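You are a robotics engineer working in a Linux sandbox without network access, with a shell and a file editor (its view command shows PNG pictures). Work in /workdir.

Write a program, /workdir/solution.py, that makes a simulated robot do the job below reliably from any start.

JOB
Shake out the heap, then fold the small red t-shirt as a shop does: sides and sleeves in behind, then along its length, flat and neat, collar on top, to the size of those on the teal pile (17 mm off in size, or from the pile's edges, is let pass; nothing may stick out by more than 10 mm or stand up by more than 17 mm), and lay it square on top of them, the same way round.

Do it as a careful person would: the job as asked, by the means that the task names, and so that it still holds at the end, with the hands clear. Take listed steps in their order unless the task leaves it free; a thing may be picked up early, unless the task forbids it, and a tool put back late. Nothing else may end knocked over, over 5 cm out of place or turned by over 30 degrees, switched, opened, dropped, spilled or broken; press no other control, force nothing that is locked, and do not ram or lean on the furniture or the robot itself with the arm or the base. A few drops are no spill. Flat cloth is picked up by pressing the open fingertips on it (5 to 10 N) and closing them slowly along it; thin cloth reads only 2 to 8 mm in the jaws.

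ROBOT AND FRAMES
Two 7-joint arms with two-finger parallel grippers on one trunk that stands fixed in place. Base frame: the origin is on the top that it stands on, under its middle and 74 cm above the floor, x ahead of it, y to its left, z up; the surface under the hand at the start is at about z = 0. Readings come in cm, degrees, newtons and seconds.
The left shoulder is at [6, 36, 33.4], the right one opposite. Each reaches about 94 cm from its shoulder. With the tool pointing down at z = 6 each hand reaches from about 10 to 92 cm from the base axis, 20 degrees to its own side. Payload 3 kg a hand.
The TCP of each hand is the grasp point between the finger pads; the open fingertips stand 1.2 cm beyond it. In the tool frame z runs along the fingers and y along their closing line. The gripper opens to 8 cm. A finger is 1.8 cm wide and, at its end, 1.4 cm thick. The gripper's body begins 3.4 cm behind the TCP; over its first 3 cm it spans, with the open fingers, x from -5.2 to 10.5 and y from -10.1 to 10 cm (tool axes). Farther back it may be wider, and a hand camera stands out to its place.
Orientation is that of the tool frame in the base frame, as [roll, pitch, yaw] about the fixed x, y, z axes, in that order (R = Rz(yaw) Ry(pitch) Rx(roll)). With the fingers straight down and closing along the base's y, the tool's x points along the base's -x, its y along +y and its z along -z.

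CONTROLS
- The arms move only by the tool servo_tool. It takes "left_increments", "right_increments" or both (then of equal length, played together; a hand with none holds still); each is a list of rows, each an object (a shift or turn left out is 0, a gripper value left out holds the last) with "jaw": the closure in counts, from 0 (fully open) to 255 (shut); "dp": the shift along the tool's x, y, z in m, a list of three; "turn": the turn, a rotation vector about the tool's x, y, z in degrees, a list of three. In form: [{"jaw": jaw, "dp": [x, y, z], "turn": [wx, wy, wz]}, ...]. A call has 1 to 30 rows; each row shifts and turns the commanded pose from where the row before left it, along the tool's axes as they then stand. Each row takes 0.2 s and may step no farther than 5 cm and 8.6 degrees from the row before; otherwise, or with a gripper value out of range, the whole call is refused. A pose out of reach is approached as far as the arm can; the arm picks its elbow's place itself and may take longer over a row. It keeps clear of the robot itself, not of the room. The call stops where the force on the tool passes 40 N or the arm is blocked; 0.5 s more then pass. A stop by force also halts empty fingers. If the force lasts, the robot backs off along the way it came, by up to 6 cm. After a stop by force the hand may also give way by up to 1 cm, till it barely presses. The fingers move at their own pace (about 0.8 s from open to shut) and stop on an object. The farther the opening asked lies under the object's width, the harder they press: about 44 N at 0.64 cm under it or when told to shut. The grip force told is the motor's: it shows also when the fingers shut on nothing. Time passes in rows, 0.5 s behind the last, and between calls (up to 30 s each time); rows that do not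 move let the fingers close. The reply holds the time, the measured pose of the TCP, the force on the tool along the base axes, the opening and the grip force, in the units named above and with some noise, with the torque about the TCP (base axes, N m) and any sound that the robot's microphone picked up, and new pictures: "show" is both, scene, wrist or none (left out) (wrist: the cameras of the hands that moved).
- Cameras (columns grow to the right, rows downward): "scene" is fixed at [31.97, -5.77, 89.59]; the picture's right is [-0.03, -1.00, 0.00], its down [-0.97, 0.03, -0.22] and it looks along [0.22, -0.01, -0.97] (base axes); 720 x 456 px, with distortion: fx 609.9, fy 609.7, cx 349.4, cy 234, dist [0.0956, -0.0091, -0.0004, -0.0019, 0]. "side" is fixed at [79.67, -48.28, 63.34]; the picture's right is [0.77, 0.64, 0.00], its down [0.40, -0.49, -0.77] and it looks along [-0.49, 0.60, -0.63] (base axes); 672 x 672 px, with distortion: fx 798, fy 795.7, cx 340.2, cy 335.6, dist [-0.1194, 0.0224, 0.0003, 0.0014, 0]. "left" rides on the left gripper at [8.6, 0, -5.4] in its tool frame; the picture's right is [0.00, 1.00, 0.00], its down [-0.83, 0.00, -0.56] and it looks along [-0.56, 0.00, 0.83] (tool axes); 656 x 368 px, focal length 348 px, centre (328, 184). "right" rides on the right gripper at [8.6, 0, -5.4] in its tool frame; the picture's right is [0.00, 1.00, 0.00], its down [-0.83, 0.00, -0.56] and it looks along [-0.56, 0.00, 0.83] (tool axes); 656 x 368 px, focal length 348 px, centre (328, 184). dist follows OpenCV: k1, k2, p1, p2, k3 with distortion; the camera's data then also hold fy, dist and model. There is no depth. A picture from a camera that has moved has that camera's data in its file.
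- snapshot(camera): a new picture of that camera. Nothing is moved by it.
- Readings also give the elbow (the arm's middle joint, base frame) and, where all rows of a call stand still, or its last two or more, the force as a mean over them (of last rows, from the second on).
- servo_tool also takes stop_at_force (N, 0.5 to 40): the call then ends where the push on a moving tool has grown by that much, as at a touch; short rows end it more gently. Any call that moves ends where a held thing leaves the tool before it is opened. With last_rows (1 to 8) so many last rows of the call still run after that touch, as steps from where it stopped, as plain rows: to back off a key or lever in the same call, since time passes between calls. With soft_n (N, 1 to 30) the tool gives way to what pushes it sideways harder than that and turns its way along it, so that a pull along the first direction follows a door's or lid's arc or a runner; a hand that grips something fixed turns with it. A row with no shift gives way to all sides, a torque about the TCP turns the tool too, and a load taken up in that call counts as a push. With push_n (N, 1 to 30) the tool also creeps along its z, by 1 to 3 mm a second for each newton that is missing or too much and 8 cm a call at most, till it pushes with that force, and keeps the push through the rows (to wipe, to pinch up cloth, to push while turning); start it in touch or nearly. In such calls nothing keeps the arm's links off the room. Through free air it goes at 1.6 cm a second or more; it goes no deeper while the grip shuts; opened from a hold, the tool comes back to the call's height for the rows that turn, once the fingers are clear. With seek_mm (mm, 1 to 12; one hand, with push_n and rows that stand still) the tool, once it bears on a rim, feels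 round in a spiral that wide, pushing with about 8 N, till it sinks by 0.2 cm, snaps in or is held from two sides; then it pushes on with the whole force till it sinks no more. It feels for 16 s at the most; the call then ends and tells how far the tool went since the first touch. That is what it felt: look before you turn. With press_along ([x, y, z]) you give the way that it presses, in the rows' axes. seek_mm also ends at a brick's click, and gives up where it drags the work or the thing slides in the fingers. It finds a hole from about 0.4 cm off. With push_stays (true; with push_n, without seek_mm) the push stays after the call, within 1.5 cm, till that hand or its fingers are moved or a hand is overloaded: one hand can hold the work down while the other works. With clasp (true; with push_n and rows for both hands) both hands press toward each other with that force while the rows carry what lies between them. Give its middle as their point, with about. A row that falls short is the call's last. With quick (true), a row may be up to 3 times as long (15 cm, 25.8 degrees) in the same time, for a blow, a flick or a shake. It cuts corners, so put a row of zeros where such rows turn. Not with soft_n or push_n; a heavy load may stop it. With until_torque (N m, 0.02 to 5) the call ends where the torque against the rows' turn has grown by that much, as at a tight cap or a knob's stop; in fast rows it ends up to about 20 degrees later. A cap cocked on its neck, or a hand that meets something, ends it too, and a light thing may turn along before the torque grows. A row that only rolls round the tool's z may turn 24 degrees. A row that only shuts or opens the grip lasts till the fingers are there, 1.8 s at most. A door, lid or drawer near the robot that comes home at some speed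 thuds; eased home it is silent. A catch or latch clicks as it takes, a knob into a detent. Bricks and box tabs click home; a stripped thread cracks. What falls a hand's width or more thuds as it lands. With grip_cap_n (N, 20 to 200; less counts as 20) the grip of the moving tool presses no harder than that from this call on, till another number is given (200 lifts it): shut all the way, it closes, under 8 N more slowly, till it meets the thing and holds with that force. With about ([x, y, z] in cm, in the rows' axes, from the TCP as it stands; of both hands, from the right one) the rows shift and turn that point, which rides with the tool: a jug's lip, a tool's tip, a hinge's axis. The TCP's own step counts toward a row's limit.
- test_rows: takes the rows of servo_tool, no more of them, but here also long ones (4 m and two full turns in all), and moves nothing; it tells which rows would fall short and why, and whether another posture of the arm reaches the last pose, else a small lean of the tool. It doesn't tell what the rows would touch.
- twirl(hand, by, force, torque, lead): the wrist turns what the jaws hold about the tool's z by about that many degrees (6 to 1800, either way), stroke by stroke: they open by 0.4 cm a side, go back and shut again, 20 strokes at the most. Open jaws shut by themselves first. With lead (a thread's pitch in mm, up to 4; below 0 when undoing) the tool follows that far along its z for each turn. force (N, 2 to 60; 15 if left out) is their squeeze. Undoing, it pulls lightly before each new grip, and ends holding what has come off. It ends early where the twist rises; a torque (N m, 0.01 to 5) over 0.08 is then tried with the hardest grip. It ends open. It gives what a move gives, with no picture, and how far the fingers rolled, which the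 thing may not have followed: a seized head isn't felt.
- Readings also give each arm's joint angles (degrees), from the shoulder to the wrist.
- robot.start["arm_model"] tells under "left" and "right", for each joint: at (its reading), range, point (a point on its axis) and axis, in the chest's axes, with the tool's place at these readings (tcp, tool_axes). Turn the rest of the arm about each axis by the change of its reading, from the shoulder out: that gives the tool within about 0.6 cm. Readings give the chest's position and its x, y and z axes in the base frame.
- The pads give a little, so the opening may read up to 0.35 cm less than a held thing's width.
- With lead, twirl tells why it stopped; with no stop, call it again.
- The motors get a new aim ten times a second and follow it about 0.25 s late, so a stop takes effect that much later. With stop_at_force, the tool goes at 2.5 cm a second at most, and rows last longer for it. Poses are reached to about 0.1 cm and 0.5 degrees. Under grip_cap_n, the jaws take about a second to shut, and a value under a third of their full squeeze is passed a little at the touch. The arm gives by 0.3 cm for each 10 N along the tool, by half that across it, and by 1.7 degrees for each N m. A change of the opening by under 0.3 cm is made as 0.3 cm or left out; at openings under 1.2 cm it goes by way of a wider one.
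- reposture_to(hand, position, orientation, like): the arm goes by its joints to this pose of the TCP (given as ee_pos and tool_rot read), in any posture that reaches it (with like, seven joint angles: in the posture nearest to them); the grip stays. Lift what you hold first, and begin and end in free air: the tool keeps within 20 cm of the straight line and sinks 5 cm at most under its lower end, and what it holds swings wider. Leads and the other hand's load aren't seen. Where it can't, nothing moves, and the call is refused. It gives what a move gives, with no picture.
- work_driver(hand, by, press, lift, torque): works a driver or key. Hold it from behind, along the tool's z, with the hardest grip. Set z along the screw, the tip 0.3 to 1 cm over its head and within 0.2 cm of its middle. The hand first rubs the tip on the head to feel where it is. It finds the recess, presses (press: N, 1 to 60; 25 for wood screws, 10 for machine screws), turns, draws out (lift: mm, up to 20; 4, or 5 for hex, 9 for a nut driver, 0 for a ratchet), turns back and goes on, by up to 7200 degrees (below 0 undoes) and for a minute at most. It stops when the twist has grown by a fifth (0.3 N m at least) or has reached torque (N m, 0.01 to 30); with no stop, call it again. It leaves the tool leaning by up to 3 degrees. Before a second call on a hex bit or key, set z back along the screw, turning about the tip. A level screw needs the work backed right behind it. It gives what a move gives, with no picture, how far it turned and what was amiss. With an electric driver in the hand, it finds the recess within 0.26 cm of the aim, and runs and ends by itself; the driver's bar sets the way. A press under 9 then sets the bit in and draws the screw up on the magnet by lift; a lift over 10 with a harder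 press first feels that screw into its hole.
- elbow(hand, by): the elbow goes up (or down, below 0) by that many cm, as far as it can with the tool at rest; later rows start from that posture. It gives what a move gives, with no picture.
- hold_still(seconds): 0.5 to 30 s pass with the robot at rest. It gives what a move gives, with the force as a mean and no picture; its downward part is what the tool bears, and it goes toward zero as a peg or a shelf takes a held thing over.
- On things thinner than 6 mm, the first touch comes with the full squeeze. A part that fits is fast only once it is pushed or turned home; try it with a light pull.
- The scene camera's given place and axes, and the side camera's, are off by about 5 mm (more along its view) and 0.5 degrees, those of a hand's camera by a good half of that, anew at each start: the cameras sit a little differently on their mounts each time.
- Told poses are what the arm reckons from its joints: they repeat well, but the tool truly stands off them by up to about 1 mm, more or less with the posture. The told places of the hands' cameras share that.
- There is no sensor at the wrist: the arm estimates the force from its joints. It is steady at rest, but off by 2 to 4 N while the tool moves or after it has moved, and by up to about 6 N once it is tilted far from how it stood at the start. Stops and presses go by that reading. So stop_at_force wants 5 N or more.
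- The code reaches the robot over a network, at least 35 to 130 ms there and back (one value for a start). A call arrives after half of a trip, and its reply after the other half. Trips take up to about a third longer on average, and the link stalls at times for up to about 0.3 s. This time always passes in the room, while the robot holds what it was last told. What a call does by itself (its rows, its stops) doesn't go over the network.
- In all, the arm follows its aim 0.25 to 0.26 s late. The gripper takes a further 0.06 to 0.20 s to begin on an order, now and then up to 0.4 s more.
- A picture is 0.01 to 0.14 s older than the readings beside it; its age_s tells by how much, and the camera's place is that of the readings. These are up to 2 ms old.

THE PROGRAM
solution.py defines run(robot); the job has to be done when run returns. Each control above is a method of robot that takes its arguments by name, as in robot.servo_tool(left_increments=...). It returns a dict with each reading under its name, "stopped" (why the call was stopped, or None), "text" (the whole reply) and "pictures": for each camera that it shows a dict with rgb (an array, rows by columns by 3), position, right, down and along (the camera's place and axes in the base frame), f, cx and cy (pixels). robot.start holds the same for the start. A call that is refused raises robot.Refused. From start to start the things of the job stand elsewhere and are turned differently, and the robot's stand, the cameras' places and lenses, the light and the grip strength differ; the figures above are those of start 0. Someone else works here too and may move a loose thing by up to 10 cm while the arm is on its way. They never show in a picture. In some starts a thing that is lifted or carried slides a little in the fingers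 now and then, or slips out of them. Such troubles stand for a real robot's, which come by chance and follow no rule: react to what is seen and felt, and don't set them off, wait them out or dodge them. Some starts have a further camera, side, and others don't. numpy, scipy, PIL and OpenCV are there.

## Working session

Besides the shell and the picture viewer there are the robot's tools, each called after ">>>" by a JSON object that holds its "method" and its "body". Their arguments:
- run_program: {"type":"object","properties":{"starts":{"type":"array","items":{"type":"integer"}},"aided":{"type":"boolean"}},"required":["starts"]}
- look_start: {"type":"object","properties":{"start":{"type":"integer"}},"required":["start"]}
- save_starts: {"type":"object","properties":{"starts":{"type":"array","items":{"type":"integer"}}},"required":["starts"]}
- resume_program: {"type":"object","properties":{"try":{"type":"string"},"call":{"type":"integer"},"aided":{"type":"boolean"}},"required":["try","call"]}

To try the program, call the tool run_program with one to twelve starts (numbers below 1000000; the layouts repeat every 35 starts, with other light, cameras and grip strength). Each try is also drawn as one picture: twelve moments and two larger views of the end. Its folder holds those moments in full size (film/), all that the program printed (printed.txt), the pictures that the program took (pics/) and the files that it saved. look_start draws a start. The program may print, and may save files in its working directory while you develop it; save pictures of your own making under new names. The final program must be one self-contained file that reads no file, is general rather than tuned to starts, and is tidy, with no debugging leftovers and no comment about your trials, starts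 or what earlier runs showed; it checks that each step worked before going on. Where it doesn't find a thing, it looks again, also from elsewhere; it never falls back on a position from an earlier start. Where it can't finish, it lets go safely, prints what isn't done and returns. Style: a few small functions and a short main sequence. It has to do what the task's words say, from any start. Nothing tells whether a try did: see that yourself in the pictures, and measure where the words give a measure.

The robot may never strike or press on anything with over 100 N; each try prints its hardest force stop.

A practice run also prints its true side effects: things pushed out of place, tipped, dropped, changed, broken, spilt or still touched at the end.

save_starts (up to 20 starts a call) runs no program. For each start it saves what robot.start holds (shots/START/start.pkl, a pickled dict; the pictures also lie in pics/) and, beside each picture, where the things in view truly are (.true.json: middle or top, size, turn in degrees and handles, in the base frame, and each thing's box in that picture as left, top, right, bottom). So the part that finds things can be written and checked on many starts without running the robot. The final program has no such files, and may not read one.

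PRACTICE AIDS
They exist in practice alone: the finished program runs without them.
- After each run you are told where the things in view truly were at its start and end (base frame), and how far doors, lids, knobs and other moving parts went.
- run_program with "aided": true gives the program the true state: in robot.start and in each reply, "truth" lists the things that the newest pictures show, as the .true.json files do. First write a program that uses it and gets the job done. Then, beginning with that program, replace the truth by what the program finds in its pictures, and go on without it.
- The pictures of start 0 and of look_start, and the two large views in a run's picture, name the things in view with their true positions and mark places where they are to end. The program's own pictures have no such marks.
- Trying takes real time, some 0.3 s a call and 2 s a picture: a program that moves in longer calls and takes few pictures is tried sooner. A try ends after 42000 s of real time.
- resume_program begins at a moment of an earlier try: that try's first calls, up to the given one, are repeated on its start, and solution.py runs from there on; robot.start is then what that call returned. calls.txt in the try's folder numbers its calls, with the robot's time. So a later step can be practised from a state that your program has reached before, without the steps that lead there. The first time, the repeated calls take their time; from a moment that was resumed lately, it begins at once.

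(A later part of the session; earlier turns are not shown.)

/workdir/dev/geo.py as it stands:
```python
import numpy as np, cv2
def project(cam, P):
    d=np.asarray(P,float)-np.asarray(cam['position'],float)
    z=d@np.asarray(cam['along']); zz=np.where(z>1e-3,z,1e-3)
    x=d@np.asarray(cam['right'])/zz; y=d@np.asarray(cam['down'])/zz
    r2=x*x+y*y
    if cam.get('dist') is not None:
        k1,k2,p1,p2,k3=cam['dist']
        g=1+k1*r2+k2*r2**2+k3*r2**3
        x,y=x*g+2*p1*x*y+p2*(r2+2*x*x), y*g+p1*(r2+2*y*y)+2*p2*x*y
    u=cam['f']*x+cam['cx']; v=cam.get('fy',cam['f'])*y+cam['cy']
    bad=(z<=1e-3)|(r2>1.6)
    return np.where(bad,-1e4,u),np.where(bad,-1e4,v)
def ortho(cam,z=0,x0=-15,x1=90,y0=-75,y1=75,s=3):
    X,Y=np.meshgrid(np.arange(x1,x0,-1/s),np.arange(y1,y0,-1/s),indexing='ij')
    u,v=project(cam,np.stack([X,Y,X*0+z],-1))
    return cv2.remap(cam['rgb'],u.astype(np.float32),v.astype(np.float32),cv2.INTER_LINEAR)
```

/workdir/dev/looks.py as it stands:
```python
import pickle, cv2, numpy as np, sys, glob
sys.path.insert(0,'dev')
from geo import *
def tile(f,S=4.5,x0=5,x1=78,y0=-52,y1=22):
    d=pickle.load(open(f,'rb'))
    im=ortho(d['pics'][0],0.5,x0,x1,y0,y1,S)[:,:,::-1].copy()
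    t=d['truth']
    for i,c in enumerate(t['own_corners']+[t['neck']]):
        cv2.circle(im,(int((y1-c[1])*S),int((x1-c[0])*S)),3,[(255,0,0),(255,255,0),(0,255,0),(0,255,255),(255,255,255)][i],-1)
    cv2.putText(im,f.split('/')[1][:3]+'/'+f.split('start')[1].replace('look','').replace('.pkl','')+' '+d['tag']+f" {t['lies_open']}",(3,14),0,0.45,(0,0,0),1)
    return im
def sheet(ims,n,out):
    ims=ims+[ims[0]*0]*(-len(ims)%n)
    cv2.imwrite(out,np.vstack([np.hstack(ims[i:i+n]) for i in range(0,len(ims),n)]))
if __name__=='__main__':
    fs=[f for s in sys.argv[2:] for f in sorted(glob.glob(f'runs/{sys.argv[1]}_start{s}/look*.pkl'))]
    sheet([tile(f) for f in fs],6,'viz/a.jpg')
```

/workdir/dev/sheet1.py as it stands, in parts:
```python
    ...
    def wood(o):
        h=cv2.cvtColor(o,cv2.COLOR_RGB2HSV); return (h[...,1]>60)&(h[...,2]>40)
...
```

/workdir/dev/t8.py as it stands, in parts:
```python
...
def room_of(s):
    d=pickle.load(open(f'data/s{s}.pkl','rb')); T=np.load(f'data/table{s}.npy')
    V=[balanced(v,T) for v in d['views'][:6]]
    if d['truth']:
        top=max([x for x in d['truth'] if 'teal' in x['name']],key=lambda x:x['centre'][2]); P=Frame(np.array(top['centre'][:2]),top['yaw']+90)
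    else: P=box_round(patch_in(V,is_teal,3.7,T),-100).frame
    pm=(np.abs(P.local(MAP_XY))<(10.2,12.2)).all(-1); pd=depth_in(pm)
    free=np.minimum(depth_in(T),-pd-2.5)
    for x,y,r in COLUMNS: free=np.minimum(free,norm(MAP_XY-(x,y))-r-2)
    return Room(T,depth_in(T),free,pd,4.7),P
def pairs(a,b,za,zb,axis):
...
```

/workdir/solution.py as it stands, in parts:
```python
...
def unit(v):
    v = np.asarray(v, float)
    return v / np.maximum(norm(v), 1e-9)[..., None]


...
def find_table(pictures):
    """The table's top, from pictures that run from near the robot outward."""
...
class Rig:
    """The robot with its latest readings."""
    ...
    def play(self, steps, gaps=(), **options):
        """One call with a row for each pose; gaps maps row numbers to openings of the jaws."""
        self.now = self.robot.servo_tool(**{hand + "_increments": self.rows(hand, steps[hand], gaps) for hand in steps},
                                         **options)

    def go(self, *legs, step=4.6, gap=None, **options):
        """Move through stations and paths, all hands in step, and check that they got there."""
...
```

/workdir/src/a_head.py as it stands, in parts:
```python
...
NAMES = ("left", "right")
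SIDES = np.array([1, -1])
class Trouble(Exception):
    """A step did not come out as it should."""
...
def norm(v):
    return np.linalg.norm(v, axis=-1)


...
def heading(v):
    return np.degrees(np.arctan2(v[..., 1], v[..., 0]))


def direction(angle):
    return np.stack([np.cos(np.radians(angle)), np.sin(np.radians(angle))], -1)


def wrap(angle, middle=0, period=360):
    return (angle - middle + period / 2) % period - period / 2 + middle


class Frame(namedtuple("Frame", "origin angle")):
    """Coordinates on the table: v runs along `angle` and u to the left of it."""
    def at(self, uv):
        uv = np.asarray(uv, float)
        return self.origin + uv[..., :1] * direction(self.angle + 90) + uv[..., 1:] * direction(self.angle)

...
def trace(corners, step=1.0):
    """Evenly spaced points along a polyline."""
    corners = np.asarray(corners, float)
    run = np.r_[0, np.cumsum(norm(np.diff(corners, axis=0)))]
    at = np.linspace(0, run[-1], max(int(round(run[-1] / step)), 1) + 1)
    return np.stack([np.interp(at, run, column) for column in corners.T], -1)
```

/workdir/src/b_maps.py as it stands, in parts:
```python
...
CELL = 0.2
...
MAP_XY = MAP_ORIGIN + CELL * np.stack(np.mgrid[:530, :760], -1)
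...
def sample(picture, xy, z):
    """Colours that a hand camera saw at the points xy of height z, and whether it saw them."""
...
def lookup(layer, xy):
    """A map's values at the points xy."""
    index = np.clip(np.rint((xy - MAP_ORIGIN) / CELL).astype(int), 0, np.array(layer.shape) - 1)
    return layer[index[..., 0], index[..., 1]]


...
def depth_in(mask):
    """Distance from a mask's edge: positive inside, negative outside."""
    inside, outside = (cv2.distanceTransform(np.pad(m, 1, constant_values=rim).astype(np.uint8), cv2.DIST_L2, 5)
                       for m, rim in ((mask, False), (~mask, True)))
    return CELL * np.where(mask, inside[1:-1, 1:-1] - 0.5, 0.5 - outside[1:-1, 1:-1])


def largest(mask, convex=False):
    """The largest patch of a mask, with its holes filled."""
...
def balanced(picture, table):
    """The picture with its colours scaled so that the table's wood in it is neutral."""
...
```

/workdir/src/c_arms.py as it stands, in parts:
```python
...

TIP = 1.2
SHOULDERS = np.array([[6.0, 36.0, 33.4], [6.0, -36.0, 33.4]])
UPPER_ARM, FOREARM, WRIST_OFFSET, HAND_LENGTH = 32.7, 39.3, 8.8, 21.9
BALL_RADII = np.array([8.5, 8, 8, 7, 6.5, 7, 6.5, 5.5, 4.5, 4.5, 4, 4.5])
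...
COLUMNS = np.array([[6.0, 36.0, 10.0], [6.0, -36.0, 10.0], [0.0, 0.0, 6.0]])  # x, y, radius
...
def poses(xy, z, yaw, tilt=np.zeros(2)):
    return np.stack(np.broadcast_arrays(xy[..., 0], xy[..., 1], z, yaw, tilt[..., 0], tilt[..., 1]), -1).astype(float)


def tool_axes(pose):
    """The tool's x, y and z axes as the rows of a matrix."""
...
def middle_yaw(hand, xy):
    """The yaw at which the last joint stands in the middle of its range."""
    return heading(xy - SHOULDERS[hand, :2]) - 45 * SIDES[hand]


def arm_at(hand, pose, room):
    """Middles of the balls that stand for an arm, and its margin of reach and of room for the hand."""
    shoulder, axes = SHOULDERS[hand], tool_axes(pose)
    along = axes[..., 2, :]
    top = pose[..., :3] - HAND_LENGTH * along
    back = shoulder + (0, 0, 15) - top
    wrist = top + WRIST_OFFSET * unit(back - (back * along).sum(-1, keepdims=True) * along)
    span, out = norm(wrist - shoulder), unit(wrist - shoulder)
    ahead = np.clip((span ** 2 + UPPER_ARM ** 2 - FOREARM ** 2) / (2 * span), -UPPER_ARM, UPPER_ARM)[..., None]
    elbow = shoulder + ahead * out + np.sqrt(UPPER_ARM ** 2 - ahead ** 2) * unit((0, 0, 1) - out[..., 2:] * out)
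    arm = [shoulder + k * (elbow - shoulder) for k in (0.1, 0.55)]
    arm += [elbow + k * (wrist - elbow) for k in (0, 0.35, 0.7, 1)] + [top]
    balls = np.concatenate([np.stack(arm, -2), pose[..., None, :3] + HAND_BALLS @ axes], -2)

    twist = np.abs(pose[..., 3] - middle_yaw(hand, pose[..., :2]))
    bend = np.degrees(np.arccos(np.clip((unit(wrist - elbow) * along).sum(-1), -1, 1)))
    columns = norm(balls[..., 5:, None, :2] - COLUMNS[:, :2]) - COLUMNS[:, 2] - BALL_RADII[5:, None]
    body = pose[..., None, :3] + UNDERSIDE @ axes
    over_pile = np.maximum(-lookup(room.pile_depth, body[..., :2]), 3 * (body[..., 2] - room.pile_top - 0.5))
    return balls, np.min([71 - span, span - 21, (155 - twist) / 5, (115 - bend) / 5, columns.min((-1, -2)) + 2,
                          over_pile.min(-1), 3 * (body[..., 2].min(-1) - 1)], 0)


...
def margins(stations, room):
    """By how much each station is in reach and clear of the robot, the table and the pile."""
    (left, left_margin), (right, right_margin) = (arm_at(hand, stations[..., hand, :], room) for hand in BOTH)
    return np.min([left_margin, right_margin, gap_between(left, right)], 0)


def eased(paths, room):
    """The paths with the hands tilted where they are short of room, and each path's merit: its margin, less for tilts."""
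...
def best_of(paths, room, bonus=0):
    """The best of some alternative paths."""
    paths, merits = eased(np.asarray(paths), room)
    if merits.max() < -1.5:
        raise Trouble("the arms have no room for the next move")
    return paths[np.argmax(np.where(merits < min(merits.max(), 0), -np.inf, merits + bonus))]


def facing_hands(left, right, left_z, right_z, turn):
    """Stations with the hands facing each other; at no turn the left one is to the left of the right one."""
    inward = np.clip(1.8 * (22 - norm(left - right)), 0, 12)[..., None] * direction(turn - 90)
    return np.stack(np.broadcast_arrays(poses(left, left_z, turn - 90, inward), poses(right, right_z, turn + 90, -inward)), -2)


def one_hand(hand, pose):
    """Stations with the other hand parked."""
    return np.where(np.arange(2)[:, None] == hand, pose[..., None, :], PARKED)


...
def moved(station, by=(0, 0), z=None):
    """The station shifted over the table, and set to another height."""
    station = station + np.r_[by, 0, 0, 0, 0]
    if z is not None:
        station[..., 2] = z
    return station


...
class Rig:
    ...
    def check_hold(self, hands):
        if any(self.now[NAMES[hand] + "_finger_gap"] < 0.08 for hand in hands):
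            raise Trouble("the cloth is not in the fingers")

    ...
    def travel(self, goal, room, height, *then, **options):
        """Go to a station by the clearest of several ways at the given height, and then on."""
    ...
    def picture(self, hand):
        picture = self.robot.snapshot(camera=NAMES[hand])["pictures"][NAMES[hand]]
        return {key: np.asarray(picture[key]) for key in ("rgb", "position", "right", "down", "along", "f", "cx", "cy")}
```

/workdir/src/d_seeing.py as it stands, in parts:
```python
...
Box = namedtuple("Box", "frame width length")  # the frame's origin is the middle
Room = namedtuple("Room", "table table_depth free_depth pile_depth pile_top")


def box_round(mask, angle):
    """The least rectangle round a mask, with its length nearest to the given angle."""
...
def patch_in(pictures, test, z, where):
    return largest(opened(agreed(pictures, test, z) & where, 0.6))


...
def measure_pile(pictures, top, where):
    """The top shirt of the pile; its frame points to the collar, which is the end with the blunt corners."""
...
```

```bash
cd /workdir; sed -i 's|(115 - bend) / 5|(165 - bend) / 5|' src/c_arms.py
python - <<'E'
s=open('/workdir/src/d_seeing.py').read()
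s=s.replace('''Room = namedtuple("Room", "table table_depth free_depth pile_depth pile_top")
''','''Room = namedtuple("Room", "table free_depth pile_depth pile_top")
EMPTY_ROOM = Room(None, None, np.full(MAP_XY.shape[:2], -99.0), 0.0)

# Half the outline of a flat t-shirt of this cut, from the hem's middle round to the neck.
HEM_CORNER, ARMPIT, CUFF_LOW, CUFF_HIGH, SHOULDER, NECK_SIDE, NECK = HALF_SHIRT = np.array(
    [(14.8, 0), (14.8, 23), (19, 22), (24, 29.5), (14.5, 36.5), (5.5, 41.3), (0, 39.5)])
MIRROR = np.array([-1, 1])
SHIRT = trace(np.vstack([HALF_SHIRT, HALF_SHIRT[::-1] * MIRROR, HEM_CORNER]))


def survey(rig, room):
    """Pictures of the whole table from both hands."""
    pictures = []
    for tilt in (0, -23, -45):
        rig.travel(poses(np.array([[42, 20], [42, -20]]), 47, 0, np.array([tilt, 0])), room, 36)
        pictures += [rig.picture(hand) for hand in BOTH]
    return pictures


def opposite_views(rig, room, target, angle, distance, slant):
    """Two pictures of a point [x, y, z] by one hand, slanting in from opposite sides, best along the angle."""
    paths, bonus = [], []
    for hand in BOTH:
        for off in (0, 20, -20, 45, -45, 90):
            yaws = wrap(angle + off, middle_yaw(hand, target[:2]) - 90, 180) + np.array([0, 180])
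            pose = poses(target, target[2] + distance * np.cos(np.radians(slant)), yaws, (slant - 26) * direction(yaws))
            pose[:, :2] -= distance * np.sin(np.radians(slant)) * direction(yaws)
            pose[:, :3] -= CAMERA_PLACE @ tool_axes(pose)
            paths.append((hand, one_hand(hand, pose)))
            bonus.append(min(margins(paths[-1][1], room).min(), 3) - abs(off) / 45 - 0.01 * norm(target - SHOULDERS[hand]))
    hand, path = paths[np.argmax(bonus)]
    pictures = []
    for station in sorted(eased(path, room)[0] if max(bonus) < -2 else path, key=lambda s: abs(s - rig.station())[hand, 3]):
        rig.travel(station, room, 30)
        pictures.append(balanced(rig.picture(hand), room.table))
    return pictures
''')
s+='''

def room_round(table, pictures):
    """What is free on the table, given the pile on its tray and the robot's feet."""
    pile = patch_in(pictures, is_teal, 3.5, table)
    if pile.sum() * CELL ** 2 < 100:
        raise Trouble("the pile is not in view")
    pile_depth = depth_in(largest(pile, convex=True)) + 1.2
    feet = (norm(MAP_XY[..., None, :] - COLUMNS[:, :2]) - COLUMNS[:, 2]).min(-1)
    return Room(table, np.min([depth_in(table), -pile_depth - 2.5, feet - 2], 0), pile_depth, 5.0)


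def red_patch(pictures, room, z=0.3):
    mask = patch_in(pictures, is_red, z, depth_in(room.table) > -0.5)
    if mask.sum() * CELL ** 2 < 80:
        raise Trouble("the red shirt is not in view")
    return mask


def corners_of(mask, reach):
    """The convex corners of a mask's outline, with how far the outline turns at each."""
    contour = max(cv2.findContours(mask.astype(np.uint8), cv2.RETR_EXTERNAL, cv2.CHAIN_APPROX_NONE)[0], key=len)
    points = MAP_XY[contour[:, 0, 1], contour[:, 0, 0]]
    points = trace(np.vstack([points, points[:1]]), 0.25)[:-1]
    count = int(reach / 0.25)
    turn = wrap(heading(np.roll(points, -count, 0) - points) - heading(points - np.roll(points, count, 0)))
    turn *= np.sign(turn.sum())
    peaks = (turn >= np.max([np.roll(turn, k) for k in range(-count, count + 1)], 0)) & (turn > 25)
    return points[peaks], turn[peaks]


def far_tips(mask):
    """Pairs of tips that stick out of a crumpled shirt, the sharpest and farthest apart first."""
    tips, turn = corners_of(mask, 2.5)
    first, second = np.triu_indices(len(tips), 1)
    worth = norm(tips[first] - tips[second]) + 0.03 * np.minimum(turn[first], 90) + 0.03 * np.minimum(turn[second], 90)
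    order = np.argsort(-worth)[:6]
    return np.stack([tips[first], tips[second]], 1)[order], worth[order]


def find_hem(mask):
    """The best match of two square corners a hem's width apart: its frame, its width and its misfit."""
    depth, (tips, _), found = depth_in(mask), corners_of(mask, 3), [(None, 0, np.inf)]
    for a in tips:
        for b in tips[np.abs(norm(tips - a) - 2 * HEM_CORNER[0] + 2) < 5]:
            frame, width = Frame((a + b) / 2, heading(a - b) - 90), norm(a - b)
            if lookup(depth, frame.at((0, 6))) > 0:
                rim = trace(np.array([(-1, 9), (-1, 0), (1, 0), (1, 9)]) * (width / 2, 1))
                misfit = [np.minimum(np.abs(lookup(depth, frame.at(line))), 3).mean() for line in (rim, SHIRT)]
                found.append((frame, width, misfit[0] + 0.2 * misfit[1] + 0.1 * abs(width - 2 * HEM_CORNER[0])))
    return min(found, key=lambda entry: entry[2])
'''
open('/workdir/src/d_seeing.py','w').write(s)
s=open('/workdir/src/c_arms.py').read()
s=s.replace("TIP = 1.2\n","TIP = 1.2\nCAMERA_PLACE = np.array([8.6, 0, -5.4 - TIP])\n")
open('/workdir/src/c_arms.py','w').write(s)
E
cat > src/e_plans.py <<'E'


# ---------------------------------------------------------------- the paths of each step
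# Each function takes a frame, or many at once, and gives both ways of sharing the work between the hands.

Places = namedtuple("Places", "frames lay pick fold")


def either_way(a, b, a_z, b_z, angle):
    """Paths with the left hand on a and on b; a lies to the left of b, seen along the angle."""
    return np.stack([facing_hands(a, b, a_z, b_z, wrap(angle)), facing_hands(b, a, b_z, a_z, wrap(angle + 180))])


def abreast(frame, half, v, z):
    """Paths with the hands side by side, across the frame."""
    uv = np.stack(np.broadcast_arrays(half, np.asarray(v, float)), -1)
    return either_way(frame.at(uv), frame.at(uv * MIRROR), np.asarray(z), np.asarray(z), frame.angle)


def lay_paths(frame, half, length, height):
    return abreast(frame, half, length * np.array([1, 0.66, 0.33, 0.06, 0]) + 1.5, height * np.array([1, 0.66, 0.33, 0.04, 0]) + 0.6)


def side_fold_paths(frame, side, half_width):
    k = np.linspace(0, 1, 3)
    ends = [frame.at(np.stack([side * (u + 2 * (half_width - u) * k), v + 0 * k], -1)) for u, v in ((22, 27), (13.5, 1.2))]
    return either_way(*ends, 10 * np.sin(np.pi * k), 4 * np.sin(np.pi * k), frame.angle - 90)


def length_fold_paths(frame):
    return abreast(frame, 7.5, (38, 19, 0), (0, 16, 0))


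def transfer_paths(frame, pile):
    target = Frame(pile.origin, pile.angle + 180)
    return abreast(frame, 7.5, (0, 12), (0, 28)), abreast(target, 7.5, (12, 2, -9), (26, 15, 5))


def subset(frames, which):
    return Frame(frames.origin[which], frames.angle[which])


def frames_with_room(room, outline, most=700):
    """Frames spread over the table in which an outline lies on free wood."""
    grid = np.stack(np.meshgrid(np.arange(10, 80, 2.5), np.arange(-60, 60, 2.5), np.arange(-180, 180, 10)), -1)
    grid = np.random.default_rng(0).permutation(grid.reshape(-1, 1, 3))
    frames = Frame(grid[..., :2], grid[..., 2])
    spare = lookup(room.free_depth, frames.at(outline[::3])).min(-1)
    frames = subset(frames, spare > min(1, np.sort(spare)[-40]))
    pick = margins(abreast(frames, HEM_CORNER[0] - 1, (1.5,), (0,)), room).max((0, 2))
    return subset(frames, np.flatnonzero(pick > min(-9, np.sort(pick)[-20]))[:most])


def fold_merit(frames, pile, room, half_width):
    """How well the arms can fold a shirt that lies in these frames and take it to the pile."""
    lift, put = transfer_paths(frames, pile)
    merits = [np.minimum(eased(lift, room)[1], np.maximum(eased(put, room)[1], eased(put, room)[1].max() * 0 - 99)[:, None])]
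    merits += [eased(paths, room)[1] for paths in (length_fold_paths(frames), side_fold_paths(frames, 1, half_width),
                                                   side_fold_paths(frames, -1, half_width))]
    return np.min([merit.max(0) for merit in merits], 0)
E
cat > dev/t9.py <<'E'
import sys; sys.path.insert(0,'dev')
from t8 import *
exec(open('src/e_plans.py').read())
import resource
for s in map(int,sys.argv[1:]):
    room,P=room_of(s); room=room; t=time.time()
    F=frames_with_room(room,SHIRT); t1=time.time()-t
    lay=eased(lay_paths(F,13.8,44,42),room)[1]; t2=time.time()-t
    keep=lay.max(0)>-1; F=subset(F,keep); n0=len(keep); lay=lay[:,keep]
    if not keep.any(): print(s,'none'); continue
    fold=fold_merit(F,P,room,9.2); drag=lookup(room.free_depth,F.at(np.array([(-16,42),(16,42),(-8,47),(8,47)]))).min(-1)
    m=np.minimum(np.minimum(fold,lay.max(0)),drag+2); i=m.argmax()
    print(s,n0,keep.sum(),(m>0).sum(),F.origin[i],F.angle[i],'fold',fold[i].round(1),'lay',lay[:,i],'drag',drag[i].round(1),'swap',(lay.min(0)>0).sum(),'t',round(t1,1),round(t2,1),round(time.time()-t,1))
print(resource.getrusage(0).ru_maxrss/1e3)
E
sed -i 's/return Room(T,depth_in(T),free,pd,4.7),P/return Room(T,free,pd,4.7),P/' dev/t8.py; python dev/t9.py 0 1 3 4 5 10 13 16 19 20 27 30
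```

```text
0 700 580 147 [[25.   7.5]] [-40.] fold 2.3 lay [ 2.2 -3.2] drag 4.9 swap 81 t 0.3 3.0 7.6
1 700 584 204 [[25. -5.]] [0.] fold 1.5 lay [ 2.3 -9.7] drag 0.9 swap 77 t 0.2 2.2 6.2
3 700 648 251 [[ 42.5 -20. ]] [100.] fold 1.4 lay [2.3 1.7] drag 9.2 swap 201 t 0.2 2.6 6.8
4 700 435 67 [[60.  0.]] [-130.] fold 1.7 lay [-1.5  2.1] drag 6.4 swap 1 t 0.2 1.1 3.5
5 653 437 71 [[25.  0.]] [-40.] fold 2.1 lay [ 1.8 -3.7] drag 1.8 swap 19 t 0.2 2.1 5.4
10 700 455 0 [[22.5  0. ]] [-50.] fold -3.0 lay [ 1.8 -3.8] drag 19.8 swap 9 t 0.2 1.3 4.0Traceback (most recent call last):
  File "/workdir/dev/t9.py", line 7, in <module>
    F=frames_with_room(room,SHIRT); t1=time.time()-t
  File "<string>", line 51, in frames_with_room
IndexError: index -20 is out of bounds for axis 0 with size 2
```

```bash
cd /workdir; cat > src/e_plans.py <<'E'


# ---------------------------------------------------------------- the paths of each step
# The functions take a frame, or many at once, and give both ways of sharing the work between the hands.

HEM_HALF = HEM_CORNER[0] - 1.2  # where the hem is held
Lays = namedtuple("Lays", "frames merits")  # merits: for each way, for each frame


def either_way(a, b, a_z, b_z, angle):
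    """Paths with the left hand on a, and on b; a lies to the left of b, seen along the angle."""
    return np.stack([facing_hands(a, b, a_z, b_z, wrap(angle)), facing_hands(b, a, b_z, a_z, wrap(angle + 180))])


def abreast(frame, half, v, z):
    """Paths with the hands side by side, across the frame."""
    uv = np.stack(np.broadcast_arrays(half, np.asarray(v, float)), -1)
    return either_way(frame.at(uv), frame.at(uv * MIRROR), np.asarray(z), np.asarray(z), frame.angle)


def pick_paths(frame, half=HEM_HALF, v=1.5):
    return abreast(frame, half, (v, v + 4, v + 10), (0, 18, 40))


def lay_paths(frame, half, length, height):
    """Slanting down and backward, so that the cloth trails out along the frame."""
    return abreast(frame, half, 1.5 + length * np.array([1, 0.66, 0.33, 0.07, 0]),
                   0.6 + height * np.array([1, 0.66, 0.33, 0.04, 0]))


def side_fold_paths(frame, side, half_width):
    k = np.linspace(0, 1, 3)
    ends = [frame.at(np.stack([side * (u + 2 * (half_width - u) * k), v + 0 * k], -1)) for u, v in ((22, 27), (13.5, 1.2))]
    return either_way(*ends, 10 * np.sin(np.pi * k), 4 * np.sin(np.pi * k), frame.angle - 90)


def length_fold_paths(frame):
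    return abreast(frame, 7.5, (38, 19, 0), (0, 16, 0))


def transfer_paths(frame, pile):
    target = Frame(pile.frame.origin, pile.frame.angle + 180)
    return abreast(frame, 7.5, (0, 12), (0, 28)), abreast(target, 7.5, (12, 2, -9), (26, 15, 5))


def merits_of(paths, room):
    return eased(paths, room)[1]


def spare_room(frames, outline, room):
    return lookup(room.free_depth, frames.at(np.asarray(outline, float))).min(-1)


def frames_with_room(outline, room, most=600):
    """Frames spread over the table in which an outline lies on free wood and the hands come near its foot."""
    grid = np.stack(np.meshgrid(np.arange(10, 80, 2.5), np.arange(-60, 60, 2.5), np.arange(-180, 180, 10)), -1)
    grid = np.random.default_rng(0).permutation(grid.reshape(-1, 1, 3))
    spare = spare_room(Frame(grid[..., :2], grid[..., 2]), outline, room)
    grid = grid[spare >= min(1, np.sort(spare)[-150])]
    near = margins(abreast(Frame(grid[..., :2], grid[..., 2]), HEM_HALF, (1.5,), (0,)), room).max((0, 2))
    grid = grid[near >= min(-9, np.sort(near)[-50])][:most]
    return Frame(grid[..., :2], grid[..., 2])


def fold_merits(frames, pile, room):
    """How well the arms can fold a shirt that lies in these frames and take it to the pile."""
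    lift, put = (merits_of(paths, room) for paths in transfer_paths(frames, pile))
    put = put + max(1.5 - put.max(), 0)
    steps = [length_fold_paths(frames)] + [side_fold_paths(frames, side, pile.width / 2) for side in SIDES]
    return np.min([np.minimum(lift.T, put).max(-1)] + [merits_of(paths, room).max(0) for paths in steps], 0)


def lays_to_fold(pile, room):
    """Where the shirt can be laid flat by its hem and then be folded."""
    frames = frames_with_room(SHIRT[::3], room)
    spare = np.minimum(spare_room(frames, SHIRT, room) - 1, spare_room(frames, [(-15, 43), (15, 43), (0, 46)], room))
    merits = np.minimum(merits_of(lay_paths(frames, HEM_HALF, 45, 41), room), fold_merits(frames, pile, room))
    return Lays(frames, np.minimum(merits, spare) + 0.1 * np.minimum(spare, 6))


def lays_to_swap(room):
    """Where the hem can be put down so that each hand then reaches the other's corner."""
    outline = trace(np.array([(-16, 0), (16, 0), (18, 34), (-18, 34), (-16, 0)]), 4)
    frames = frames_with_room(outline, room, 1200)
    lay, pick = (merits_of(paths, room) for paths in (lay_paths(frames, HEM_HALF, 30, 34), pick_paths(frames)))
    return Lays(frames, np.minimum(np.minimum(lay, pick[::-1]), spare_room(frames, outline, room)))


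def lays_to_spread(room):
    """Where the shirt can be laid by its sleeves so that both hands then reach its hem."""
    outline = trace(np.array([(-21, 0), (21, 0), (15, 12), (15, 40), (-15, 40), (-15, 12), (-21, 0)]), 4)
    frames = frames_with_room(outline, room)
    hem = merits_of(pick_paths(Frame(frames.at((0, 28)), frames.angle + 180)), room).max(0)
    spare = spare_room(frames, outline, room)
    return Lays(frames, np.minimum(np.minimum(merits_of(lay_paths(frames, 22, 42, 32), room), hem), spare)
                + 0.1 * np.minimum(spare, 6))


def best_lay(lays, way):
    index = lays.merits[way].argmax()
    return Frame(lays.frames.origin[index, 0], lays.frames.angle[index, 0]), lays.merits[way, index]
E
cat > src/f_hands.py <<'E'


# ---------------------------------------------------------------- handling cloth

def feel_top(rig, room, xy):
    """The height of what lies at xy, by a light touch."""
    paths = [one_hand(hand, poses(xy, np.array([14, 3]), middle_yaw(hand, xy))) for hand in BOTH]
    hand = int(np.argmax(merits_of(np.array(paths), room._replace(pile_top=-9))))
    above = eased(paths[hand], room._replace(pile_top=-9))[0][0]
    rig.travel(above, room, 20, opening=0)
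    low = above.copy()
    low[hand, 2] = -0.5
    rig.go(low, hands=[hand], step=0.5, stop_at_force=7)
    top = rig.pose(hand)[2]
    rig.go(above, opening=8)
    return top


def pinch(rig, room, station, hands=BOTH, opening=3.5, clear=2.5):
    """Press the open fingertips on the cloth and close them along it."""
    def at(z):
        return np.where(np.isin(BOTH, hands)[:, None], moved(station, z=z), station)

    rig.travel(at(14), room, 20, at(clear), opening=opening)
    rig.go(at(-0.3), hands=hands, step=0.5, stop_at_force=6)
    rig.play([rig.station()] * 7, hands, {3: opening * 2 / 3, 4: opening / 3, 5: 0}, push_n=7)


def let_go(rig, hands=BOTH, sweep=(0, 0), opening=3.5):
    """Open the fingers, sweep them aside, and rise."""
    here = rig.station()
    steps = [(0, 0.01), (0, 0.02), (0, 0.03), (0.5, 0.05), (1, 0.2), (1.2, 2), (1.2, 6), (1.2, 10), (1.2, 14)]
    rig.play([moved(here, k * np.asarray(sweep), here[:, 2] + z) for k, z in steps], hands, {0: opening})


def shake_and_lay(rig, room, frame, way, widest, length, height):
    """Pull the hanging shirt taut between the hands, shake it, and lay it down along the frame."""
    half = norm(np.diff(rig.station()[:, :2], axis=0))[0] / 2
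    spots = [abreast(frame, np.array([half, widest, widest, widest]), v + np.array([0, 0, -5, 5]), 47)[way]
             for v in length * np.array([0.9, 0.65, 0.4])]
    slack, taut = best_of(spots, room, (0.4, 0.2, 0))[:2]
    rig.travel(slack, room, 47)
    rig.check_hold(BOTH)
    rig.go(taut, step=0.5, stop_at_force=5)
    here = rig.station()
    flick = np.r_[5 * direction(frame.angle), 2, 0, 0, 0]
    half = norm(np.diff(here[:, :2], axis=0))[0] / 2 - 0.4
    here[:, :2] = here[:, :2].mean(0) + half * unit(here[:, :2] - here[:, :2].mean(0))
    rig.play([here + k * flick for k in (0, 1, -1, 1, -1, 0, 0, 0)], quick=True)
    rig.check_hold(BOTH)
    rig.go(eased(lay_paths(frame, half, length, height)[way], room)[0], step=3.5)
    rig.check_hold(BOTH)
    let_go(rig, sweep=-2 * direction(frame.angle))
    return half


def spread_by_tips(rig, room, mask, lays):
    """Take the shirt by two far tips, which lets its hem fall free."""
    paths, bonus = [], []
    for (a, b), worth in zip(*far_tips(mask)):
        paths += list(pick_paths(Frame((a + b) / 2, heading(a - b) - 90), norm(a - b) / 2 - 1.6, 0))
        bonus += [2 * worth] * 2
    path = best_of(paths, room, np.array(bonus))
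    pinch(rig, room, path[0], clear=5)
    rig.go(path[1:])
    rig.check_hold(BOTH)
    way = lays.merits.max(1).argmax()
    return shake_and_lay(rig, room, best_lay(lays, way)[0], way, 24, 42, 32)


def lay_by_hem(rig, room, hem, width, pick_way, frame, way, length, height):
    path = eased(pick_paths(hem, width / 2 - 1.2)[pick_way], room)[0]
    pinch(rig, room, path[0])
    rig.go(path[1:])
    rig.check_hold(BOTH)
    return shake_and_lay(rig, room, frame, way, HEM_CORNER[0] + 2, length, height)
E
cat > dev/devlog.py <<'E'


# ---- dev
import pickle, time
LOG = open('log.txt', 'w')
def log(*a): print(*a, file=LOG, flush=True)
np.set_printoptions(precision=2, suppress=True, linewidth=200)
class Spy:
    def __init__(s, robot): s.r = robot; s.start = robot.start; s.n = 0; s.truth = robot.start.get('truth') or []; s.Refused = robot.Refused; s.clock = 0; s.saved = 0; s.things = {}
    def __getattr__(s, name):
        def call(**kw):
            t = time.time(); r = getattr(s.r, name)(**kw); s.n += 1
            for x in r.get('truth') or []:
                if 'red' in x['name']: s.things['red'] = x
            if 'clock' in r:
                g = Rig(s); g.now = r; s.clock = r['clock']
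                log(f"#{s.n} real {time.time()-t:.0f} clk {r['clock']}", *[f"{h[0]} {g.pose(i).round(1).tolist()} F{r[h+'_force']} g{r[h+'_finger_gap']}" for i, h in enumerate(NAMES)],
                    str(r['stopped'])[:60], [k for k in kw if 'incr' not in k], len(kw.get('left_increments') or kw.get('right_increments') or []))
            return r
        return call
def small(p): return dict(p, rgb=p['rgb'].astype(np.float16) if p['rgb'].dtype != np.uint8 else p['rgb'])
def save(rig, tag, pictures, **kw):
    s = rig.robot
    pickle.dump(dict(kw, tag=tag, n=s.n, clock=s.clock, truth=s.things.get('red'), pictures=[small(p) for p in pictures]), open(f'look{s.saved:02d}.pkl', 'wb')); s.saved += 1
    log('LOOK', s.saved - 1, tag, 'call', s.n, s.things.get('red'))
E
cat > dev/exp.py <<'E'
def run(robot):
    rig = Rig(Spy(robot))
    try: experiment(rig)
    except Trouble as e: print('TROUBLE', rig.robot.n, e); log('TROUBLE', e)
def experiment(rig):
    pictures = survey(rig, EMPTY_ROOM); table = find_table(pictures)
    room = room_round(table, [balanced(p, table) for p in pictures])
    centre = MAP_XY[room.pile_depth > 0].mean(0)
    top = feel_top(rig, room, centre)
    rough = box_round(room.pile_depth > 0, 0)
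    pile = measure_pile(opposite_views(rig, room, np.r_[centre, top], rough.frame.angle + 45, 46, 25), top, norm(MAP_XY - centre) < 22)
    log('PILE', top, pile); t = time.time()
    fold, swap, spread = lays_to_fold(pile, room), lays_to_swap(room), lays_to_spread(room)
    log('PLAN', time.time() - t, *[best_lay(l, w) for l in (fold, swap, spread) for w in (0, 1)])
    pickle.dump(dict(room=tuple(room), pile=(tuple(pile.frame), pile.width, pile.length)), open('room.pkl', 'wb'))
    todo = ['fold', 'swap', 'fold']; last = None
    for k in range(6):
        pictures = [balanced(p, table) for p in survey(rig, room)]
        mask = red_patch(pictures, room); hem, width, misfit = find_hem(mask)
        save(rig, f'survey {last}', pictures, mask=mask); log('HEM', hem, width, misfit)
        print(last, rig.robot.n, rig.robot.things['red']['lies_open'], round(misfit, 2), end='; ')
        if last == 'fold' and misfit < 1.5:
            save(rig, 'close', opposite_views(rig, room, np.r_[hem.at((0, 21)), 0], hem.angle, 60, 8), hem=tuple(hem))
            save(rig, 'neck', opposite_views(rig, room, np.r_[hem.at((0, 33)), 0], hem.angle, 32, 15), hem=tuple(hem))
        if not todo: break
        if misfit > 1.5:
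            log('HALF', spread_by_tips(rig, room, mask, spread)); last = 'tips'; continue
        picks = merits_of(pick_paths(hem, width / 2 - 1.2), room); log('PICKS', picks)
        pick_way = int(picks.argmax()) if last != 'swap' else 1 - way
        last = todo.pop(0); lays = fold if last == 'fold' else swap
        way = int(lays.merits.max(1).argmax())
        log('HALF', lay_by_hem(rig, room, hem, width, pick_way, best_lay(lays, way)[0], way, *((45, 41) if last == 'fold' else (30, 34))), pick_way, way)
E
cat > dev/build.sh <<'E'
cd /workdir; cat src/[a-z]_*.py dev/devlog.py ${1:-dev/exp.py} > solution.py; cd /tmp && python -c "exec(open('/workdir/solution.py').read())"
E
cat > dev/fake.py <<'E'
"""Kinematic stand-in that replays saved pictures: catches coding errors before a run."""
import sys,pickle,os,numpy as np
from scipy.spatial.transform import Rotation
class Fake:
    class Refused(Exception): pass
    def __init__(s,k):
        s.start=pickle.load(open(f'/workdir/shots/{k}/start.pkl','rb')); s.d=pickle.load(open(f'/workdir/data/s{k}.pkl','rb')); s.start['truth']=s.d['start']
        s.now={k:v for k,v in s.start.items() if k!='pictures'}
    def servo_tool(s,**kw):
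        r=dict(s.now); r['stopped']=None
        for h in ('left','right'):
            p=np.array(r[h+'_ee_pos'],float); R=Rotation.from_euler('xyz',r[h+'_tool_rot'],degrees=True); rows=kw.get(h+'_increments',[]); assert len(rows)<=30
            for row in rows:
                k=3 if kw.get('quick') else 1
                assert np.linalg.norm(row['dp'])<=0.05*k and np.linalg.norm(row['turn'])<=8.6*k,(row,np.linalg.norm(row['turn']))
                p=p+R.apply(row['dp'])*100; R=R*Rotation.from_rotvec(row['turn'],degrees=True)
                if 'jaw' in row: r[h+'_finger_gap']=max(8*(1-row['jaw']/255),0.3)
                if 'stop_at_force' in kw and p[2]<5.9 and p[1]>5 and len(kw)==2 and r[h+'_finger_gap']<1: r['stopped']='touch'; break
            r[h+'_ee_pos']=p.tolist(); r[h+'_tool_rot']=R.as_euler('xyz',degrees=True).tolist()
        r['clock']=round(r['clock']+0.5+0.2*len(kw.get('left_increments') or kw.get('right_increments')),1); s.now=r; return r
    def snapshot(s,camera):
        p=np.array(s.now[camera+'_ee_pos']); R=Rotation.from_euler('xyz',s.now[camera+'_tool_rot'],degrees=True)
        c=p+R.apply([8.6,0,-5.4]); a=R.apply([-0.56,0,0.83])
        return dict(pictures={camera:min(s.d['views'],key=lambda v:np.linalg.norm(v['position']-c)+30*np.linalg.norm(v['along']-a))},truth=s.d['start'])
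os.chdir('/tmp'); G={}; exec(compile(open('/workdir/solution.py').read(),'/workdir/solution.py','exec'),G)
for k in sys.argv[1:]: G['run'](Fake(int(k))); print()
E
sh dev/build.sh; time python dev/fake.py 12; grep -v '^#' /tmp/log.txt | cut -c1-400 | head -20
```

```text
None 25 0.21 2.72; tips 43 0.21 2.72; tips 61 0.21 2.72; tips 79 0.21 2.72; tips 97 0.21 2.72; tips 115 0.21 2.72; 
PILE 4.333333333333332 Box(frame=Frame(origin=array([50.76, 39.48]), angle=np.float64(198.0)), width=np.float64(18.443743803232454), length=np.float64(22.047140712908583))
PLAN 16.76209807395935 (Frame(origin=array([ 25., -25.]), angle=np.float64(50.0)), np.float64(2.1)) (Frame(origin=array([37.5, 15. ]), angle=np.float64(-90.0)), np.float64(2.1)) (Frame(origin=array([35. ,  7.5]), angle=np.float64(-70.0)), np.float64(3.222304106963786)) (Frame(origin=array([40.,  5.]), angle=np.float64(-90.0)), np.float64(3.476989733115928)) (Frame(origin=array([ 25. , -22.5]), ang
LOOK 0 survey None call 25 {'name': 'small red t-shirt', 'centre': [56.6, 4.5, 3.1], 'corners': [[46.8, 0.6, 0.1], [65.5, -4.1, 1.9], [65.6, 5.8, 7.4], [50.5, 15.7, 0.2]], 'top_z': 10.1, 'own_corners': [[59.8, 5.3, 0.8], [57.3, 6.3, 0.1], [51.6, 13.7, 0.1], [58.2, -5.7, 0.2]], 'lies_open': 0.21, 'neck': [52.0, 3.3, 0.2]}
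HEM Frame(origin=array([59.12,  6.88]), angle=np.float64(-137.81771234861023)) 24.063256929467787 2.7157791521002186
HALF 23.600000000000005
LOOK 1 survey tips call 43 {'name': 'small red t-shirt', 'centre': [56.6, 4.5, 3.1], 'corners': [[46.8, 0.6, 0.1], [65.5, -4.1, 1.9], [65.6, 5.8, 7.4], [50.5, 15.7, 0.2]], 'top_z': 10.1, 'own_corners': [[59.8, 5.3, 0.8], [57.3, 6.3, 0.1], [51.6, 13.7, 0.1], [58.2, -5.7, 0.2]], 'lies_open': 0.21, 'neck': [52.0, 3.3, 0.2]}
HEM Frame(origin=array([59.12,  6.88]), angle=np.float64(-137.81771234861023)) 24.063256929467787 2.7157791521002186
HALF 23.600000000000005
LOOK 2 survey tips call 61 {'name': 'small red t-shirt', 'centre': [56.6, 4.5, 3.1], 'corners': [[46.8, 0.6, 0.1], [65.5, -4.1, 1.9], [65.6, 5.8, 7.4], [50.5, 15.7, 0.2]], 'top_z': 10.1, 'own_corners': [[59.8, 5.3, 0.8], [57.3, 6.3, 0.1], [51.6, 13.7, 0.1], [58.2, -5.7, 0.2]], 'lies_open': 0.21, 'neck': [52.0, 3.3, 0.2]}
HEM Frame(origin=array([59.12,  6.88]), angle=np.float64(-137.81771234861023)) 24.063256929467787 2.7157791521002186
HALF 23.600000000000005
LOOK 3 survey tips call 79 {'name': 'small red t-shirt', 'centre': [56.6, 4.5, 3.1], 'corners': [[46.8, 0.6, 0.1], [65.5, -4.1, 1.9], [65.6, 5.8, 7.4], [50.5, 15.7, 0.2]], 'top_z': 10.1, 'own_corners': [[59.8, 5.3, 0.8], [57.3, 6.3, 0.1], [51.6, 13.7, 0.1], [58.2, -5.7, 0.2]], 'lies_open': 0.21, 'neck': [52.0, 3.3, 0.2]}
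HEM Frame(origin=array([59.12,  6.88]), angle=np.float64(-137.81771234861023)) 24.063256929467787 2.7157791521002186
HALF 23.600000000000005
LOOK 4 survey tips call 97 {'name': 'small red t-shirt', 'centre': [56.6, 4.5, 3.1], 'corners': [[46.8, 0.6, 0.1], [65.5, -4.1, 1.9], [65.6, 5.8, 7.4], [50.5, 15.7, 0.2]], 'top_z': 10.1, 'own_corners': [[59.8, 5.3, 0.8], [57.3, 6.3, 0.1], [51.6, 13.7, 0.1], [58.2, -5.7, 0.2]], 'lies_open': 0.21, 'neck': [52.0, 3.3, 0.2]}
HEM Frame(origin=array([59.12,  6.88]), angle=np.float64(-137.81771234861023)) 24.063256929467787 2.7157791521002186
HALF 23.600000000000005
LOOK 5 survey tips call 115 {'name': 'small red t-shirt', 'centre': [56.6, 4.5, 3.1], 'corners': [[46.8, 0.6, 0.1], [65.5, -4.1, 1.9], [65.6, 5.8, 7.4], [50.5, 15.7, 0.2]], 'top_z': 10.1, 'own_corners': [[59.8, 5.3, 0.8], [57.3, 6.3, 0.1], [51.6, 13.7, 0.1], [58.2, -5.7, 0.2]], 'lies_open': 0.21, 'neck': [52.0, 3.3, 0.2]}
HEM Frame(origin=array([59.12,  6.88]), angle=np.float64(-137.81771234861023)) 24.063256929467787 2.7157791521002186
HALF 23.600000000000005
real	0m19.547s
user	0m15.504s
sys	0m4.358s
```

```bash
cd /workdir; cat > dev/t10.py <<'E'
import sys; sys.path.insert(0,'dev')
from t8 import *
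from looks import sheet
exec(open('src/e_plans.py').read())
ims=[]
for s in range(35):
    if s in (33,4): continue
    d=pickle.load(open(f'data/s{s}.pkl','rb')); T=np.load(f'data/table{s}.npy')
    V=[balanced(v,T) for v in d['views'][:6]]; room=room_round(T,V); mask=red_patch(V,room)
    tr=np.array([x for x in d['start'] if 'red' in x['name']][0]['own_corners'])[2:,:2]
    pairs_,worth=far_tips(mask)
    e=[min(norm(p-tr).max(),norm(p[::-1]-tr).max()) for p in pairs_[:3]]
    a,b=pairs_[0]
    m=merits_of(pick_paths(Frame((a + b) / 2, heading(a - b) - 90), norm(a - b) / 2 - 1.6, 0),room)
    print(s,np.array(e),worth[:3],m,round(find_hem(mask)[2],1))
    if len(ims)<12:
        c=MAP_XY[mask].mean(0); xy=c+0.15*np.stack(np.mgrid[-100:100,-100:100],-1)
        im=np.clip(sample(V[1] if s!=13 else V[5],xy,0.3)[0]*[200,175,120],0,255).astype(np.uint8)[:,:,::-1].copy()
        cv2.drawContours(im,cv2.findContours(lookup(mask,xy).astype(np.uint8),0,1)[0],-1,(0,255,255),1)
        for q,col in [(x,(255,0,0)) for x in pairs_[0]]+[(x,(0,255,0)) for x in tr]: cv2.circle(im,tuple(((q-c)/0.15+100).astype(int)[::-1].tolist()),3,col,-1)
        ims.append(im)
sheet(ims,6,'viz/a.jpg')
E
python dev/t10.py
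```

```text
0 [ 8.6  2.  12.1] [29.6 27.5 26.6] [-6.7  4. ] 2.9
1 [ 9.3  1.6 11.6] [29.9 27.7 27.1] [-2.6  3.4] 3.0
2 [ 9.1  1.4 12.3] [29.8 27.9 26.6] [-1.1  3.7] 2.8
3 [ 8.6  1.4 13.7] [28.9 26.9 26.4] [0.2 4. ] 2.7
5 [ 8.8 11.1  1.8] [30.4 28.5 27.2] [-4.9  2. ] 2.6
6 [ 9.4  1.6 13. ] [30.  28.2 27.7] [-7.7  4. ] 2.9
7 [8.7 2.4 8.7] [29.6 27.8 26. ] [-2.1  3.1] 2.9
8 [8.9 2.  8.9] [29.4 28.2 26.6] [-1.2  3.3] 2.8
9 [ 8.1  2.  13.7] [29.5 27.7 26.2] [-5.3  4. ] 2.9
10 [8.  1.9 2.8] [29.8 28.2 26. ] [1.7 1.8] 3.1
11 [ 8.9  1.9 11.7] [29.9 27.8 26.5] [-4.6  4. ] 2.9
12 [ 9.7  2.2 14.9] [29.4 27.8 26.7] [-0.8  4. ] 2.7
13 [7.5 1.2 7.5] [28.8 27.3 25.1] [-10.9   1.9] 2.9
14 [ 8.6  1.5 14.6] [28.9 27.4 25.9] [-4.2  3.9] 2.9
15 [8.6 1.6 8.6] [29.5 27.7 26.3] [1.2 4. ] 2.9
16 [7.8 2.  8. ] [29.6 27.8 26. ] [1.4 1.6] 3.1
17 [ 9.3  1.6 12.9] [29.8 28.  27. ] [-8.4  4. ] 2.8
18 [7.6 1.6 5.1] [28.7 28.  24.6] [2.  1.3] 3.1
19 [8.2 1.9 9.9] [30.1 28.2 27.7] [-23.7   2.4] 2.9
20 [ 8.2  1.7 13.8] [29.  27.7 25.6] [-4.4  3. ] 2.9
21 [8.8 1.8 8.8] [29.8 28.3 26.4] [-8.3  4. ] 2.9
22 [9.2 1.5 9.2] [29.9 27.4 26.8] [-4.3  4. ] 2.9
23 [9.  1.6 9. ] [29.1 27.2 26.3] [-5.9  4. ] 2.9
24 [ 8.7 13.8  1.8] [29.8 27.7 27.6] [-6.6  4. ] 2.8
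25 [8.7 1.9 8.7] [30.  28.3 26.5] [-7.4  4. ] 2.8
26 [ 9.5  1.9 14.4] [29.9 28.1 27.5] [-6.7  4. ] 2.8
27 [ 8.2  1.8 15.5] [27.8 26.9 25.8] [-3.7  2.1] 2.9
28 [ 8.4  2.3 10.9] [29.  27.8 26.6] [-1.1  2. ] 3.1
29 [ 8.2  1.8 13.9] [29.  27.6 26.3] [-0.8  4. ] 3.0
30 [8.6 1.7 8.6] [29.8 28.1 26.5] [-6.3  4. ] 3.0
31 [ 9.7  2.  12. ] [29.6 27.7 26.2] [-3.5  4. ] 2.8
32 [8.3 1.7 8.3] [28.9 27.4 26.2] [-0.6  4. ] 2.9
34 [ 8.6  1.8 14. ] [29.3 27.9 25.5] [-0.6  4. ] 2.9
```

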